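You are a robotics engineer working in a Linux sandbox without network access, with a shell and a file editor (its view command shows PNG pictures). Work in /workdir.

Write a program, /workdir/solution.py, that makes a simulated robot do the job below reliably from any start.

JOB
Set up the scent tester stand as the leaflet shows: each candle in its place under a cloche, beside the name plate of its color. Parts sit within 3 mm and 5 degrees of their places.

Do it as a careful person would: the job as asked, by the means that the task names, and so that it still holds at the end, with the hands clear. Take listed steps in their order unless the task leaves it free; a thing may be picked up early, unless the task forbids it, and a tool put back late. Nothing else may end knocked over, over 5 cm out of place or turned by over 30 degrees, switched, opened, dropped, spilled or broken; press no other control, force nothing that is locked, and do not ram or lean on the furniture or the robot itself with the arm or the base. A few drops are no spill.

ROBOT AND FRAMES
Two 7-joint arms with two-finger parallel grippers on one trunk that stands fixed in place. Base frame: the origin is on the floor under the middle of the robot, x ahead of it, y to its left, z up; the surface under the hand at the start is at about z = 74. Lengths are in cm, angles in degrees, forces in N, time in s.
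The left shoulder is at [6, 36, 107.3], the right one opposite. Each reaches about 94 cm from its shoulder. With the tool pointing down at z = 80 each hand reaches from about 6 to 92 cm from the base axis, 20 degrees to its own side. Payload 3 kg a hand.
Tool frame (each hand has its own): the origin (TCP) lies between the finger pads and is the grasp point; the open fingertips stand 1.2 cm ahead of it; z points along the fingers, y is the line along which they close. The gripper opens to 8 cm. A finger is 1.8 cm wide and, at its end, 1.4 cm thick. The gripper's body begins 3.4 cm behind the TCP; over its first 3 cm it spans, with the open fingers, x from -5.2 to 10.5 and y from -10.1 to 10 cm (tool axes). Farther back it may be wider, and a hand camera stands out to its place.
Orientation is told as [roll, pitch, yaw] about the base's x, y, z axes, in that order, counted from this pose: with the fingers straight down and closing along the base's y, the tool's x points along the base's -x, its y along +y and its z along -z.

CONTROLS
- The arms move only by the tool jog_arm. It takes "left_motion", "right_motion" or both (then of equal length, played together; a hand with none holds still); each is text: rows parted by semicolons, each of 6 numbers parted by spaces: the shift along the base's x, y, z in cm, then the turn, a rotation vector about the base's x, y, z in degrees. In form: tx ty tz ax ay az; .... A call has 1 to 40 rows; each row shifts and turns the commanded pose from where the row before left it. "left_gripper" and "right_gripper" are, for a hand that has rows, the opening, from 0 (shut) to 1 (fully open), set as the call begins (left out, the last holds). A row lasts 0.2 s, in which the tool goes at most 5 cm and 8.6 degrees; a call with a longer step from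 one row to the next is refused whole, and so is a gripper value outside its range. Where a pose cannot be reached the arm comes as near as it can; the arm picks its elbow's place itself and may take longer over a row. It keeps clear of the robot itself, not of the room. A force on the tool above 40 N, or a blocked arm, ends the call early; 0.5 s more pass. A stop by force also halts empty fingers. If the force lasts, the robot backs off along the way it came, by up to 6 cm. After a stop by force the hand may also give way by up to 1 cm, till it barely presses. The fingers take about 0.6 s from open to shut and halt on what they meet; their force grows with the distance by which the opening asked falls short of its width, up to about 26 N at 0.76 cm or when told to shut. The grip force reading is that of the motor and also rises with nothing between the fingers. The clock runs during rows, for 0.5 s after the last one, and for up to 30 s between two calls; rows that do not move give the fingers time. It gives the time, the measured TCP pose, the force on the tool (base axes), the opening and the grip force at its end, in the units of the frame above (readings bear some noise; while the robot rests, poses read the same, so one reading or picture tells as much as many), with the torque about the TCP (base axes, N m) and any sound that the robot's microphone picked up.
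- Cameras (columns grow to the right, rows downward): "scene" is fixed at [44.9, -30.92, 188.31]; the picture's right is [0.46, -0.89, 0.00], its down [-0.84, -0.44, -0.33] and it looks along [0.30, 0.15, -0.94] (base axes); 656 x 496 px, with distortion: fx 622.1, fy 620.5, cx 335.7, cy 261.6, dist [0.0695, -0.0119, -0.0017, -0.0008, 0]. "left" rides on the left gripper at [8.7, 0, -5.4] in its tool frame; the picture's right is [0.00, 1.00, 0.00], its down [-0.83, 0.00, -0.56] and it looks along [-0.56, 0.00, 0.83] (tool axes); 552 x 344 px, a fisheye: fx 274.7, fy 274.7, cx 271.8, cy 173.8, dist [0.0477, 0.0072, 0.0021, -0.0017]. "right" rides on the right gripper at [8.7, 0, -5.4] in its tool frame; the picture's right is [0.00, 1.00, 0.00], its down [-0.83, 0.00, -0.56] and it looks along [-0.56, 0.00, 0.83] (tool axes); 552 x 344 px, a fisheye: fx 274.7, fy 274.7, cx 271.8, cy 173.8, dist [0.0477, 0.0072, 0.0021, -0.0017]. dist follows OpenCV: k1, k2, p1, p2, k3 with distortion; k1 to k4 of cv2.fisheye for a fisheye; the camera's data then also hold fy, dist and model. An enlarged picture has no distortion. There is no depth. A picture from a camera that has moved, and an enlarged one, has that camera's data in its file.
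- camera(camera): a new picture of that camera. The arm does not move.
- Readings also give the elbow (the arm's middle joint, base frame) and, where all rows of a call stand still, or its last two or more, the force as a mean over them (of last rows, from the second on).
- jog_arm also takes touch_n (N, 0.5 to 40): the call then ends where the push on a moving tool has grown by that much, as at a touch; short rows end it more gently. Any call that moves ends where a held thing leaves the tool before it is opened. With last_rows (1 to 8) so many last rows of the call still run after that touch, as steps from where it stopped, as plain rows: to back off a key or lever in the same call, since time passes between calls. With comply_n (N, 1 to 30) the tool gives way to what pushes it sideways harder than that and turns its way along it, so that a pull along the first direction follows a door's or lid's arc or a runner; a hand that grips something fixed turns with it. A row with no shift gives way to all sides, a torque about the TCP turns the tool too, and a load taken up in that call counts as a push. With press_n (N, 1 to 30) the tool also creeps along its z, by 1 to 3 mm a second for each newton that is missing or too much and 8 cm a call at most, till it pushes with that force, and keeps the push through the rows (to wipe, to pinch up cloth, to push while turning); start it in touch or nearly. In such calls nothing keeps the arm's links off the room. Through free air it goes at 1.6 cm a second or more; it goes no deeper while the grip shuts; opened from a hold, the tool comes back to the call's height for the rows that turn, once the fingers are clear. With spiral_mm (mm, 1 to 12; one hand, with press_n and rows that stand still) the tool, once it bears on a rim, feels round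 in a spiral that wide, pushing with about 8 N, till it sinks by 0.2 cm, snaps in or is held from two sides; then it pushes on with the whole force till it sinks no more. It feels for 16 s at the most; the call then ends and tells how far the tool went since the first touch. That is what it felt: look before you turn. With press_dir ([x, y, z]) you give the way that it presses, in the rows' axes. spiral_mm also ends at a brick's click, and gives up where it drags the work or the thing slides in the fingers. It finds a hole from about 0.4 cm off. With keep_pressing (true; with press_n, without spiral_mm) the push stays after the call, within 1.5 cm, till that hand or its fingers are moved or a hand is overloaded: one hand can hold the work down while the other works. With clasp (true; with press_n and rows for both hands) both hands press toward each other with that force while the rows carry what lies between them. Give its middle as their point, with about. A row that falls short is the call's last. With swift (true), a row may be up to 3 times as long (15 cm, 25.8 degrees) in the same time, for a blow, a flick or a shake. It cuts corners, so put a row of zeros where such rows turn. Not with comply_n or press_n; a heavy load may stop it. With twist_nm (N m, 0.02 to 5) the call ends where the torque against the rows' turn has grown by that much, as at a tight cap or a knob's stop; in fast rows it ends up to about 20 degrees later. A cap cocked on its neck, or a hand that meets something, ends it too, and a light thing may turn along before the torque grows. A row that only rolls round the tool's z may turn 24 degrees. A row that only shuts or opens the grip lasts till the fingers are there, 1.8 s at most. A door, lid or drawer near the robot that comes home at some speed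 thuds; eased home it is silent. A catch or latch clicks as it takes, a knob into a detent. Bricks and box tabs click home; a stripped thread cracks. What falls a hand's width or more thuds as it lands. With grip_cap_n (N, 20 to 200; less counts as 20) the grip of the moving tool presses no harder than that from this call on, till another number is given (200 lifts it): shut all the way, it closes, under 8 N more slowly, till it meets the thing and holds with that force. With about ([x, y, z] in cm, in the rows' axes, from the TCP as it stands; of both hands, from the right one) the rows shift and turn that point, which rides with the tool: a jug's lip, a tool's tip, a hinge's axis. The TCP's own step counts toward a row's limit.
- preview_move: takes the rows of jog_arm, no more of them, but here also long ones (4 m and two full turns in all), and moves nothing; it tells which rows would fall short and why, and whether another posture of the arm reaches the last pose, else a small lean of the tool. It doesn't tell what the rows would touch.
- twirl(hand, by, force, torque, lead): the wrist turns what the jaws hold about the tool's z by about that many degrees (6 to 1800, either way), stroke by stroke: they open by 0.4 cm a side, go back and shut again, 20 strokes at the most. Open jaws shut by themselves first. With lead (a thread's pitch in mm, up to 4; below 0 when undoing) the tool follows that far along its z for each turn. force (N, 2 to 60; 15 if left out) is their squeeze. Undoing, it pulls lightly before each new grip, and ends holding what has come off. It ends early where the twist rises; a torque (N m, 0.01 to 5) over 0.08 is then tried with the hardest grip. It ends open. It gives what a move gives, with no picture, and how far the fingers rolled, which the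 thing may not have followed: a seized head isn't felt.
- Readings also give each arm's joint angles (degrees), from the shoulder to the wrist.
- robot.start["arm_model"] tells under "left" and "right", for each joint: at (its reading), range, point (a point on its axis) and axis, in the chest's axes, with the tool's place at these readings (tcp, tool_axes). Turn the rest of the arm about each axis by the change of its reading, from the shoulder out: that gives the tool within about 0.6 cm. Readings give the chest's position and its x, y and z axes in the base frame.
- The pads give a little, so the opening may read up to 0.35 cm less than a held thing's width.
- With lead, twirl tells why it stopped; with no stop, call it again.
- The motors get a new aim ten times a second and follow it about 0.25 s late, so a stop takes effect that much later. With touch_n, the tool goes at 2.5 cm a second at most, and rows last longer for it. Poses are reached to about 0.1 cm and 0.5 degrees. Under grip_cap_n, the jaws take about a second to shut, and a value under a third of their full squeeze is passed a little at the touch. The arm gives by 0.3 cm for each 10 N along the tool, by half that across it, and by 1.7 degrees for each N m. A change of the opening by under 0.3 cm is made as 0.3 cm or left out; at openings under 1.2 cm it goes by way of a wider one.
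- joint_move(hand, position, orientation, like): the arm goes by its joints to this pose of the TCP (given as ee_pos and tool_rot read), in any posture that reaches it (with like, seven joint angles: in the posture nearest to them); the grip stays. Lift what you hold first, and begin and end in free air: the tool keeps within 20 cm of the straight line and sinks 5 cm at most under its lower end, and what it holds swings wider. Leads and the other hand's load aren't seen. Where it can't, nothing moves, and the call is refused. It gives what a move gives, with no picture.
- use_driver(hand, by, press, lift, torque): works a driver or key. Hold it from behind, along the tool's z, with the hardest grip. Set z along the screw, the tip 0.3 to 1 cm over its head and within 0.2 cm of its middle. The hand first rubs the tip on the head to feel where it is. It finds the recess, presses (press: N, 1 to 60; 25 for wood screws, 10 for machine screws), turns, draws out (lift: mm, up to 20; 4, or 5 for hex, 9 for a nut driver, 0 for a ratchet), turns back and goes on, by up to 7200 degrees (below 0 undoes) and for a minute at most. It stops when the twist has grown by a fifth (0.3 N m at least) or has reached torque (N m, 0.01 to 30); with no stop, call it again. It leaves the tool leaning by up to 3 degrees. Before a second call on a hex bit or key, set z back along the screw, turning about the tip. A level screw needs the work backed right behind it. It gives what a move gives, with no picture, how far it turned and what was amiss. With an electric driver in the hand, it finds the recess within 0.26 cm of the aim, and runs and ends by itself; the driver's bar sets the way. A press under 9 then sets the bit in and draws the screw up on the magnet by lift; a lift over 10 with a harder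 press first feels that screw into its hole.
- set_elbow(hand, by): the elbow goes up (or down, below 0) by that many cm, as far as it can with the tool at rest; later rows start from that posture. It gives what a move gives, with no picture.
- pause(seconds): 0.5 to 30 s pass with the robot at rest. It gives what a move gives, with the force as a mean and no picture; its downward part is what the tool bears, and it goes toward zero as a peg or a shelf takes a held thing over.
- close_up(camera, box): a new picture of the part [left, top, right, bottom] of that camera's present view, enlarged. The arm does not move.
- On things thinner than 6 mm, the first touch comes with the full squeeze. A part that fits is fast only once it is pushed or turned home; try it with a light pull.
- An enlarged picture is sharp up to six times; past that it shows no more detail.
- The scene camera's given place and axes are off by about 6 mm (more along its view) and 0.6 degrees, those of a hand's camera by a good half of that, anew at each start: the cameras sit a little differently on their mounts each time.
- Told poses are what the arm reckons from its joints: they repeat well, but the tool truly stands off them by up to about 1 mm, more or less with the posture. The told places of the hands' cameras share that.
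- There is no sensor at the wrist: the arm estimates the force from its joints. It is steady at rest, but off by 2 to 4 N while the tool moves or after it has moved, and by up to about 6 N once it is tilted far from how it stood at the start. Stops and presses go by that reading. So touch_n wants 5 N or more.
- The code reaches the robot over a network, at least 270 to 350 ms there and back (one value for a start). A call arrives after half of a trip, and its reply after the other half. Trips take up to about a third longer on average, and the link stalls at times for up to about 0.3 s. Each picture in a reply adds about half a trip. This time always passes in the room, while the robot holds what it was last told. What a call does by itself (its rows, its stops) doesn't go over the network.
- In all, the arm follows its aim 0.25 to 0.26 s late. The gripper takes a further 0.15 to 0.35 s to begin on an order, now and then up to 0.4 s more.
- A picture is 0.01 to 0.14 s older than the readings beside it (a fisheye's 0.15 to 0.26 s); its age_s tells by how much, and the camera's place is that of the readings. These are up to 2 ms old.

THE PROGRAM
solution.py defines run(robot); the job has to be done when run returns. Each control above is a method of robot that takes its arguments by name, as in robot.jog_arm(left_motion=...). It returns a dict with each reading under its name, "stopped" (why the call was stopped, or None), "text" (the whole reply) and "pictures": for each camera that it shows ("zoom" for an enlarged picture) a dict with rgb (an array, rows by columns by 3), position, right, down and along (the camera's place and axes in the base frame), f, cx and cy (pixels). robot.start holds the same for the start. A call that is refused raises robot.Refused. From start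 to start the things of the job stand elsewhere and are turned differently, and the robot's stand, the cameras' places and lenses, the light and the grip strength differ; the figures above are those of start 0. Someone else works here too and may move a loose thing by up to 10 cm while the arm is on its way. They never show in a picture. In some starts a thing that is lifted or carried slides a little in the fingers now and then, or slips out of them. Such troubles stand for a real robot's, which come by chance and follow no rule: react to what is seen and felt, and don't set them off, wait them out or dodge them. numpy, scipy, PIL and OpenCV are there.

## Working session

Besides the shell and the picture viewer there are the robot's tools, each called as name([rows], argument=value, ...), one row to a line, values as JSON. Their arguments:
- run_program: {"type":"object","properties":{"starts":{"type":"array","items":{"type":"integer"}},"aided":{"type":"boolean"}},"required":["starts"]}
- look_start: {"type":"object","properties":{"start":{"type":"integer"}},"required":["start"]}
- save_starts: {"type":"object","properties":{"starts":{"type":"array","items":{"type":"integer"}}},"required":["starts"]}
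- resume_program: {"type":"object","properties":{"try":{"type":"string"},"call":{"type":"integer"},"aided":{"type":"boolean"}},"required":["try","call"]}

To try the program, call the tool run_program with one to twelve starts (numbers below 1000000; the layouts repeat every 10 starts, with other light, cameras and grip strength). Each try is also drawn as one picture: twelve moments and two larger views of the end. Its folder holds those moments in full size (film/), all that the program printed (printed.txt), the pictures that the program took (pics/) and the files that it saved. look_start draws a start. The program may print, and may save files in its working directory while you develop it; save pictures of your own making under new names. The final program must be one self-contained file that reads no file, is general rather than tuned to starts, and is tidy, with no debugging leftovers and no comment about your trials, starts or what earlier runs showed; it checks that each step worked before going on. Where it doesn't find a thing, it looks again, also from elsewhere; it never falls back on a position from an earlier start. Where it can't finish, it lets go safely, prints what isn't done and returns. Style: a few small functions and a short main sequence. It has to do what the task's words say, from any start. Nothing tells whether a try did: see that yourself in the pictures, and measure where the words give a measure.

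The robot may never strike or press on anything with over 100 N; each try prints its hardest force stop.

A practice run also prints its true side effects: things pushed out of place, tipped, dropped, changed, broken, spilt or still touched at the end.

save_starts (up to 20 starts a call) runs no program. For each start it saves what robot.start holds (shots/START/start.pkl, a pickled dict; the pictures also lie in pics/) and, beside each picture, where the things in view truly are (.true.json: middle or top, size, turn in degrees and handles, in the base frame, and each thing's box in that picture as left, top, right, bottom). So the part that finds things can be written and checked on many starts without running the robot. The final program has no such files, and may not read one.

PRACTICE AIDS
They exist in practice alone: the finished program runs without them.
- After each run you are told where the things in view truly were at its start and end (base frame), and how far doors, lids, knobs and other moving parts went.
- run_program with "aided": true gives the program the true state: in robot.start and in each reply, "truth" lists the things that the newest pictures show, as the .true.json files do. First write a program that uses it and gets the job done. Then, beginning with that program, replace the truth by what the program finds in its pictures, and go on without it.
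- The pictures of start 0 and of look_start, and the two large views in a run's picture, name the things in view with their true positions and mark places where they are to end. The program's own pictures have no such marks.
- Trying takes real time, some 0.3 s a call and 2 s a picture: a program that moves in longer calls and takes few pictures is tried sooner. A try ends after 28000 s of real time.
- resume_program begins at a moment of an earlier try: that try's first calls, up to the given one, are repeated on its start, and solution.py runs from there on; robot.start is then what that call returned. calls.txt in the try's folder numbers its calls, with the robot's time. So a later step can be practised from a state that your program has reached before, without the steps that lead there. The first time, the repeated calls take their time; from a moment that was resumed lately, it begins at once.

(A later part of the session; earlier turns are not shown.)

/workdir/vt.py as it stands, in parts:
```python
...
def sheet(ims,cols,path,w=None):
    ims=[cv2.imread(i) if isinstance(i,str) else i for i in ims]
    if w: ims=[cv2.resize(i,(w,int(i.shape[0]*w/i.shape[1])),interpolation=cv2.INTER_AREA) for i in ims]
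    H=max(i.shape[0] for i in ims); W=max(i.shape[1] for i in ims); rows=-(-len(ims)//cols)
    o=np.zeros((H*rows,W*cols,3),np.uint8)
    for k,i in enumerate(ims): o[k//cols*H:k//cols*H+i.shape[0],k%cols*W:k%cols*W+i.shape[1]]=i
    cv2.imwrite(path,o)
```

```bash
cd /workdir; ls; cat src/a_geo.py
```

```text
exp.py
mo.py
pics
runs
shots
solution.py
src
start0
tmp
vt.py
"""Sets up the scent tester stand with two arms and their hand cameras. Lengths in cm, angles in degrees."""
from itertools import product

import cv2
import numpy as np
from scipy.spatial.transform import Rotation

# ---------------------------------------------------------------- poses

HANDS = ("left", "right")
UP = np.array([0.0, 0.0, 1.0])
DOWN = np.diag([-1.0, 1.0, -1.0])  # the tool's axes with its fingers straight down


def rot(axes, angles):
    return Rotation.from_euler(axes, angles, degrees=True).as_matrix()


def pose(place=(0, 0, 0), axes=np.eye(3)):
    T = np.eye(4)
    T[:3, :3], T[:3, 3] = axes, place
    return T


def flat(x, y, z, yaw=0.0):
    return pose((x, y, z), rot("z", yaw))


def twist(step):
    """The pose for a shift and a rotation vector."""
    return pose(step[:3], Rotation.from_rotvec(step[3:], degrees=True).as_matrix())


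def shifted(T, by):
    return pose(T[:3, 3] + by, T[:3, :3])


def between(A, B):
    """Shift and rotation vector, in base axes, that take pose A to pose B."""
    return np.r_[B[:3, 3] - A[:3, 3], Rotation.from_matrix(B[:3, :3] @ A[:3, :3].T).as_rotvec(degrees=True)]


def moved(T, step):
    return pose(T[:3, 3] + step[:3], twist(step)[:3, :3] @ T[:3, :3])


def apply(T, points):
    return np.asarray(points) @ T[:3, :3].T + T[:3, 3]


def yaw_of(T):
    return np.degrees(np.arctan2(T[1, 0], T[0, 0]))


def norm(v):
    return np.linalg.norm(v, axis=-1)


def unit(v):
    return v / (norm(v)[..., None] + 1e-12)


inv = np.linalg.inv

# ---------------------------------------------------------------- the kit
# A part's origin is the middle of its foot; seen from the stand's front, x runs right, y back and z up.
# A solid is a row: middle, half sizes, 1 if it is an upright cylinder.


def block(x, y, z):
    lo, hi = np.transpose([x, y, z])
    return np.r_[(lo + hi) / 2, (hi - lo) / 2, 0]


def drum(radius, z):
    return np.r_[0, 0, np.mean(z), radius, radius, (z[1] - z[0]) / 2, 1]


def loop(points):
    return list(zip(points, np.roll(points, -1, axis=0)))


def oblong(x, y, z, dx, dy):
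    return np.array([(x + a * dx / 2, y + b * dy / 2, z) for a, b in ((-1, -1), (1, -1), (1, 1), (-1, 1))])


def ring(x, y, z, radius, n=20):
    a = np.arange(n) * 2 * np.pi / n
    radius *= 1 + (np.pi / n) ** 2 / 3
    return np.c_[x + radius * np.cos(a), y + radius * np.sin(a), np.full(n, z)]


def prism(outline, by):
    outline = np.array(outline, float)
    return loop(outline) + loop(outline + by) + list(zip(outline, outline + by))


class Shape:
    """Solids to keep clear of and to hide things, edges to fit to pictures, and for round parts a profile."""

    def __init__(self, solids, lines, profile=None, piece=1.2):
        self.solids, self.profile = np.array(solids), profile
        self.pieces = []
        for a, b in lines:
            cuts = np.linspace(a, b, int(np.ceil(norm(b - a) / piece)) + 1)
            self.pieces += zip(cuts[:-1], cuts[1:])
        self.pieces = np.reshape(self.pieces, (-1, 2, 3))


def slab(dx, dy, dz, marks=(), piece=1.2):
    lines = prism(oblong(0, 0, 0, dx, dy), (0, 0, dz)) + [line for mark in marks for line in loop(mark)]
    return Shape([block((-dx / 2, dx / 2), (-dy / 2, dy / 2), (0, dz))], lines, piece=piece)


GROOVE = np.array([12.0, 2.1, 0.6])  # where the right side's foot stands in the base
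WELL = np.array([0.0, -8.6, 0.8])  # where the cup stands in the base
STEPS = ((-4.94, 4.42), (1.8, 9.04))  # y and z of the tiers' seats on a side
NOTCH = (6.6, 14.75)  # y and z of the header's foot on a side
SLOT = (2.78, 0.3)  # x and z of a plate's foot in a tier
CANDLE = (8.28, 0.7)  # x and z of a candle's foot in a tier

SIDE_OUTLINE = [(-8, 0), (-8, 4.42), (-6.04, 4.42), (-6.04, 5.73), (-3.84, 5.73), (-3.84, 4.42), (-1.43, 4.42),
                (-1.43, 9.04), (0.7, 9.04), (0.7, 10.4), (2.9, 10.4), (2.9, 9.04), (5.1, 9.04), (5.1, 18),
                (6.2, 18), (6.2, 16.35), (7.0, 16.35), (7.0, 18), (8, 18), (8, 0)]
SHAPES = {
    "base": slab(28, 22.4, 1.6, [oblong(x, GROOVE[1], 1.55, 1.1, 16.2) for x in (-12, 12)]
                 + [ring(0, WELL[1], 1.55, 1.9)], 2.0),
    "side": Shape([block((-0.45, 0.45), y, (0, z)) for y, z in (
        ((-8, 8), 4.42), ((-6.04, -3.84), 5.73), ((-1.43, 8), 9.04), ((0.7, 2.9), 10.4), ((5.1, 8), 16.35),
        ((5.1, 6.2), 18), ((7, 8), 18))], prism([(-0.45, y, z) for y, z in SIDE_OUTLINE], (0.9, 0, 0))),
    "tier": slab(27, 5.8, 1.2, [mark for s in (-1, 1) for mark in (
        oblong(12 * s, 0, 1.1, 1.0, 2.3), oblong(SLOT[0] * s, 0, 1.1, 4.5, 0.4), ring(CANDLE[0] * s, 0, 1.1, 1.95, 16))]),
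    "header": slab(27, 0.6, 4.6),
    "plate": slab(4.4, 0.3, 4.0, piece=0.7),
    "candle": Shape([drum(1.9, (0, 2.0))], loop(ring(0, 0, 2.0, 1.9)) + loop(ring(0, 0, 0, 1.9)),
                    np.linspace((1.9, 0), (1.9, 2.0), 4)),
    "cup": Shape([drum(1.8, (0, 2.6))], loop(ring(0, 0, 2.6, 1.8)) + loop(ring(0, 0, 0, 1.8)),
                 np.linspace((1.8, 0), (1.8, 2.6), 5)),
    "cloche": Shape([drum(2.45, (0, 4.2)), drum(1.7, (4.2, 5.0)), drum(0.75, (5.0, 6.5))], []),
}


class Part:
    def __init__(self, kind, T=None, colour=None, shape=None):
        self.kind, self.T, self.colour = kind, T, colour
        self.shape = shape or SHAPES[kind]
        self.name = f"{colour} {kind}" if colour else kind


class Solids:
    """The solids of some parts, as they stand."""

    def __init__(self, parts):
        rows = [(apply(p.T, s[:3]), p.T[:3, :3], s[3:6], s[6]) for p in parts for s in p.shape.solids]
        self.middle, self.axes, self.half, self.round = (np.array(column) for column in zip(*rows))

    def local(self, points):
        return (np.reshape(points, (1, -1, 3)) - self.middle[:, None]) @ self.axes

    def distance(self, points):
        """Signed distance from each point to the nearest solid."""
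        p = self.local(points)
        q = np.abs(p) - self.half[:, None]
        drums = self.round > 0
        q[drums, :, 0] = np.hypot(p[drums, :, 0], p[drums, :, 1]) - self.half[drums, :1]
        q[drums, :, 1] = -99
        return (norm(np.maximum(q, 0)) + np.minimum(q.max(-1), 0)).min(0)

    def hide(self, eye, points, shrink=0.03):
        """Which points lie behind a solid, seen from the eye."""
        start = self.local(eye)
        ray = self.local(points) - start + 1e-9
        half = self.half[:, None] - shrink
        a, b = (-half - start) / ray, (half - start) / ray
        enter, leave = np.minimum(a, b).max(-1), np.maximum(a, b).min(-1)
        square, lead = (ray[..., :2] ** 2).sum(-1), -(ray * start)[..., :2].sum(-1)
        root = np.sqrt(np.maximum(lead ** 2 - square * ((start[..., :2] ** 2).sum(-1) - half[..., 0] ** 2), 0))
        drums = self.round[:, None] > 0
        enter = np.where(drums, np.maximum(enter, (lead - root) / square), enter)
        leave = np.where(drums, np.minimum(leave, (lead + root) / square), leave)
        return ((enter < leave) & (enter < 1) & (leave > 0)).any(0)
```

```bash
cd /workdir; cat vt.py mo.py exp.py; ls runs; ls runs/010_start12 runs/010_start12/pics | head -80
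```

```text
"""view tools"""
import numpy as np, cv2, json, glob
def load(path):
    p=json.load(open(path.replace('.png','.json')))
    p={k:(np.array(v,float) if isinstance(v,list) else v) for k,v in p.items()}
    p['rgb']=cv2.imread(path)[:,:,::-1].copy(); return p
def proj(p,P):
    P=np.asarray(P,float); sh=P.shape[:-1]; P=P.reshape(-1,3)-p['position']
    x,y,z=P@p['right'],P@p['down'],P@p['along']
    if p.get('model')=='fisheye':
        r=np.hypot(x,y)+1e-12; t=np.arctan2(r,z); k=p['dist']; s=t*(1+k[0]*t**2+k[1]*t**4+k[2]*t**6+k[3]*t**8)/r; a,b=x*s,y*s
    else:
        a,b=x/z,y/z
        if 'dist' in p:
            k=p['dist']; r2=a*a+b*b; s=1+k[0]*r2+k[1]*r2**2+k[4]*r2**3
            a,b=a*s+2*k[2]*a*b+k[3]*(r2+2*a*a), b*s+k[2]*(r2+2*b*b)+2*k[3]*a*b
    return np.stack([p['f']*a+p['cx'],p.get('fy',p['f'])*b+p['cy']],-1).reshape(*sh,2)
def ortho(p,O,U,V,ur,vr,s=40,grid=True,gain=1.0):
    """image cols = u from ur[0]..ur[1], rows = v from vr[1] (top) to vr[0]"""
    u=np.arange(ur[0],ur[1],1/s); v=np.arange(vr[1],vr[0],-1/s)
    P=np.array(O,float)+u[None,:,None]*np.array(U,float)+v[:,None,None]*np.array(V,float)
    m=proj(p,P).astype(np.float32)
    im=cv2.remap(p['rgb'][:,:,::-1].copy(),m[...,0],m[...,1],cv2.INTER_CUBIC)
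    im=np.clip(im*gain,0,255).astype(np.uint8)
    if grid:
        for a in range(int(np.ceil(ur[0])),int(ur[1])+1):
            x=int(round((a-ur[0])*s)); cv2.putText(im,str(a),(x-5,12),0,0.4,(0,255,255),1)
            for b in range(int(np.ceil(vr[0])),int(vr[1])+1):
                y=int(round((vr[1]-b)*s)); cv2.drawMarker(im,(x,y),(255,255,0),cv2.MARKER_CROSS,4,1)
        for b in range(int(np.ceil(vr[0])),int(vr[1])+1):
            cv2.putText(im,str(b),(0,int((vr[1]-b)*s)+4),0,0.4,(0,255,255),1)
    return im
def sheet(ims,cols,path,w=None):
    ims=[cv2.imread(i) if isinstance(i,str) else i for i in ims]
    if w: ims=[cv2.resize(i,(w,int(i.shape[0]*w/i.shape[1])),interpolation=cv2.INTER_AREA) for i in ims]
    H=max(i.shape[0] for i in ims); W=max(i.shape[1] for i in ims); rows=-(-len(ims)//cols)
    o=np.zeros((H*rows,W*cols,3),np.uint8)
    for k,i in enumerate(ims): o[k//cols*H:k//cols*H+i.shape[0],k%cols*W:k%cols*W+i.shape[1]]=i
    cv2.imwrite(path,o)
import numpy as np, cv2
from scipy.spatial.transform import Rotation as Rot
R0=np.diag([-1.,1,-1])
def rot(axis,deg): return Rot.from_euler(axis,deg,degrees=True).as_matrix()
def tool(r,h): return np.array(r[h+'_ee_pos']), rot('xyz',r[h+'_tool_rot'])@R0
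class M:
    def __init__(s,robot): s.robot=robot; s.r=robot.start
    def rows(s,h,p,R,step=3.,ang=7.):
        p0,Ra=tool(s.r,h); d=np.array(p,float)-p0
        w=Rot.from_matrix((Ra if R is None else R)@Ra.T).as_rotvec(degrees=True)
        n=min(40,int(max(1,np.ceil(np.linalg.norm(d)/step),np.ceil(np.linalg.norm(w)/ang))))
        return ";".join([" ".join(f"{v:.4f}" for v in np.r_[d,w]/n)]*n)
    def go(s,h,p,R=None,grip=None,step=3.,ang=7.,**k):
        k[h+'_motion']=s.rows(h,p,R,step,ang)
        if grip is not None: k[h+'_gripper']=grip/8
        s.r=s.robot.jog_arm(**k); s.say(h,p); return s.r
    def rel(s,h,rows,grip=None,**k):
        k[h+'_motion']=";".join(" ".join(f"{v:.4f}" for v in (list(r)+[0,0,0])[:6]) for r in rows)
        if grip is not None: k[h+'_gripper']=grip/8
        s.r=s.robot.jog_arm(**k); s.say(h); return s.r
    def say(s,h,p=None):
        r=s.r; print(h[0],r['t'],r[h+'_ee_pos'],r[h+'_tool_rot'],'F',r[h+'_contact_force'],'T',r[h+'_wrist_torque'],'gap',r[h+'_finger_gap'],r[h+'_gripper_force'],r['stopped'] or '', [l for l in r['text'].split('\n') if 'sound' in l or 'short' in l] or '')
def span(h,p,R):
    w=np.array(p,float)-20.7*R[:,2]-[6,36 if h=='left' else -36,107.3]; a=w@R[:,2]
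    return np.hypot(a,np.sqrt(w@w-a*a)-8.8)
def thing(r,name): return [t for t in r['truth'] if t['name'].startswith(name)]
def show(robot,name,cam='scene'):
    r=robot.camera(camera=cam); print('   ',[(t['centre'],t['yaw'],t['tilt'],t['foot_top_z']) for t in thing(r,name)])
import pickle
def run(robot):
    m=M(robot); shots=[]
    def snap(h,box=None,tag=''):
        p=robot.close_up(camera=h,box=box)['pictures']['zoom'] if box else robot.camera(camera=h)['pictures'][h]
        shots.append(dict(h=h,pic=p,tag=tag,r={k:v for k,v in m.r.items() if k not in('pictures','text','truth','arm_model')}))
    def look(h,P,d,R,tag,zoom=None):
        a=R@[-0.45,0,0.893]; p=np.array(P)-d*a-R@[8.7,0,-5.4]
        while span(h,p,R)>70: p=p+np.array([-1,(1 if h=='left' else -1)*.7,0])
        m.go(h,p,R); snap(h,tag=tag)
        if zoom: snap(h,box=zoom,tag=tag+'z')
    b=thing(robot.start,'walnut')[0]['centre']; y0=thing(robot.start,'header')[0]['centre'][1]
    M.say=lambda *a:None
    m.go('left',[58,40,108],R0); m.go('right',[58,-60,108],R0)
    snap('left',tag='s'); snap('right',tag='s')
    m.go('left',[58,12,108],R0); snap('left',tag='s')
    m.go('right',[58,-36,108],R0); snap('right',tag='s')
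    for yaw,pitch,d in ((0,0,28),(-75,10,30),(-40,-20,28),(30,20,30),(-30,25,26)):
        look('left',b,d,rot('z',yaw)@rot('y',pitch)@R0,'c')
    look('left',[82,y0+23,76],17,rot('z',-20)@R0,'plates',[176,50,376,220])
    look('left',thing(robot.start,'tester tier')[0]['centre'],20,rot('z',-60)@R0,'tier')
    look('left',thing(robot.start,'green tester')[0]['centre'],14,rot('y',-10)@R0,'candle',[206,70,346,210])
    m.go('left',[50,40,108],R0)
    for yaw,pitch,d in ((0,0,28),(75,10,30),(40,-20,28),(-30,20,30),(30,25,26)):
        look('right',b,d,rot('z',yaw)@rot('y',pitch)@R0,'c')
    c=thing(robot.start,'glass')[0]['centre']
    m.go('right',[55,-30,104],R0)
    look('right',c,20,R0,'cloche',[206,70,346,210])
    look('right',c,20,rot('y',-30)@R0,'cloche',[206,70,346,210])
    m.go('right',[55,y0-15,108],R0)
    look('right',[75.4,y0-35.3,82],24,rot('z',-65)@rot('y',-15)@R0,'side',[136,10,416,270])
    m.go('right',[55,y0-20,108],R0)
    look('right',[75.4,y0-38.5,82],22,R0,'side')
    pickle.dump(shots,open('shots.pkl','wb'))
002_start8
003_start6
004_start0
004_start1
004_start2
004_start3
004_start4
004_start5
004_start7
004_start8
004_start9
005_start4
005_start6
006_start6
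007_start5
008_start5
008_start7
009_start5
009_start6
009_start8
010_start12
010_start14
010_start18
runs/010_start12:
calls.txt
film
film.png
pics
printed.txt
shots.pkl
solution.py

runs/010_start12/pics:
000_left.json
000_left.png
000_right.json
000_right.png
000_scene.json
000_scene.png
003_left.json
003_left.png
004_right.json
004_right.png
007_left.json
007_left.png
009_right.json
009_right.png
012_left.json
012_left.png
014_left.json
014_left.png
017_left.json
017_left.png
019_left.json
019_left.png
022_left.json
022_left.png
024_left.json
024_left.png
025_zoom.json
025_zoom.png
028_left.json
028_left.png
030_left.json
030_left.png
031_zoom.json
031_zoom.png
035_right.json
035_right.png
038_right.json
038_right.png
040_right.json
040_right.png
043_right.json
043_right.png
045_right.json
045_right.png
049_right.json
049_right.png
050_zoom.json
050_zoom.png
053_right.json
053_right.png
054_zoom.json
054_zoom.png
058_right.json
058_right.png
059_zoom.json
059_zoom.png
063_right.json
063_right.png
```

```bash
cd /workdir; cat runs/010_start12/printed.txt | tail -5; python -c "
import vt,glob
f=sorted(glob.glob('runs/010_start12/pics/*.png'))[3:]
print(len(f))
vt.sheet(f[:9],3,'tmp/a.png',552)
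vt.sheet(f[9:18],3,'tmp/b.png',552)
vt.sheet(f[18:],3,'tmp/c.png',552)
"; cat runs/010_start12/pics/025_zoom.json; cat runs/010_start12/pics/024_left.json
```

```text
26
{"position": [72.81, 17.9, 91.21], "right": [0.3415, 0.9399, 0.0061], "down": [0.7774, -0.2861, 0.5603], "along": [0.5283, -0.1866, -0.8284], "f": 684.9, "cx": 263.3, "cy": 386.5, "age_s": 0.221}{"position": [72.82, 17.92, 91.22], "right": [0.3413, 0.94, 0.0057], "down": [0.7775, -0.2857, 0.5604], "along": [0.5284, -0.1869, -0.8282], "f": 274.7, "cx": 271.8, "cy": 173.8, "fy": 274.7, "dist": [0.0477, 0.0072, 0.0021, -0.0017], "model": "fisheye", "age_s": 0.203}
```

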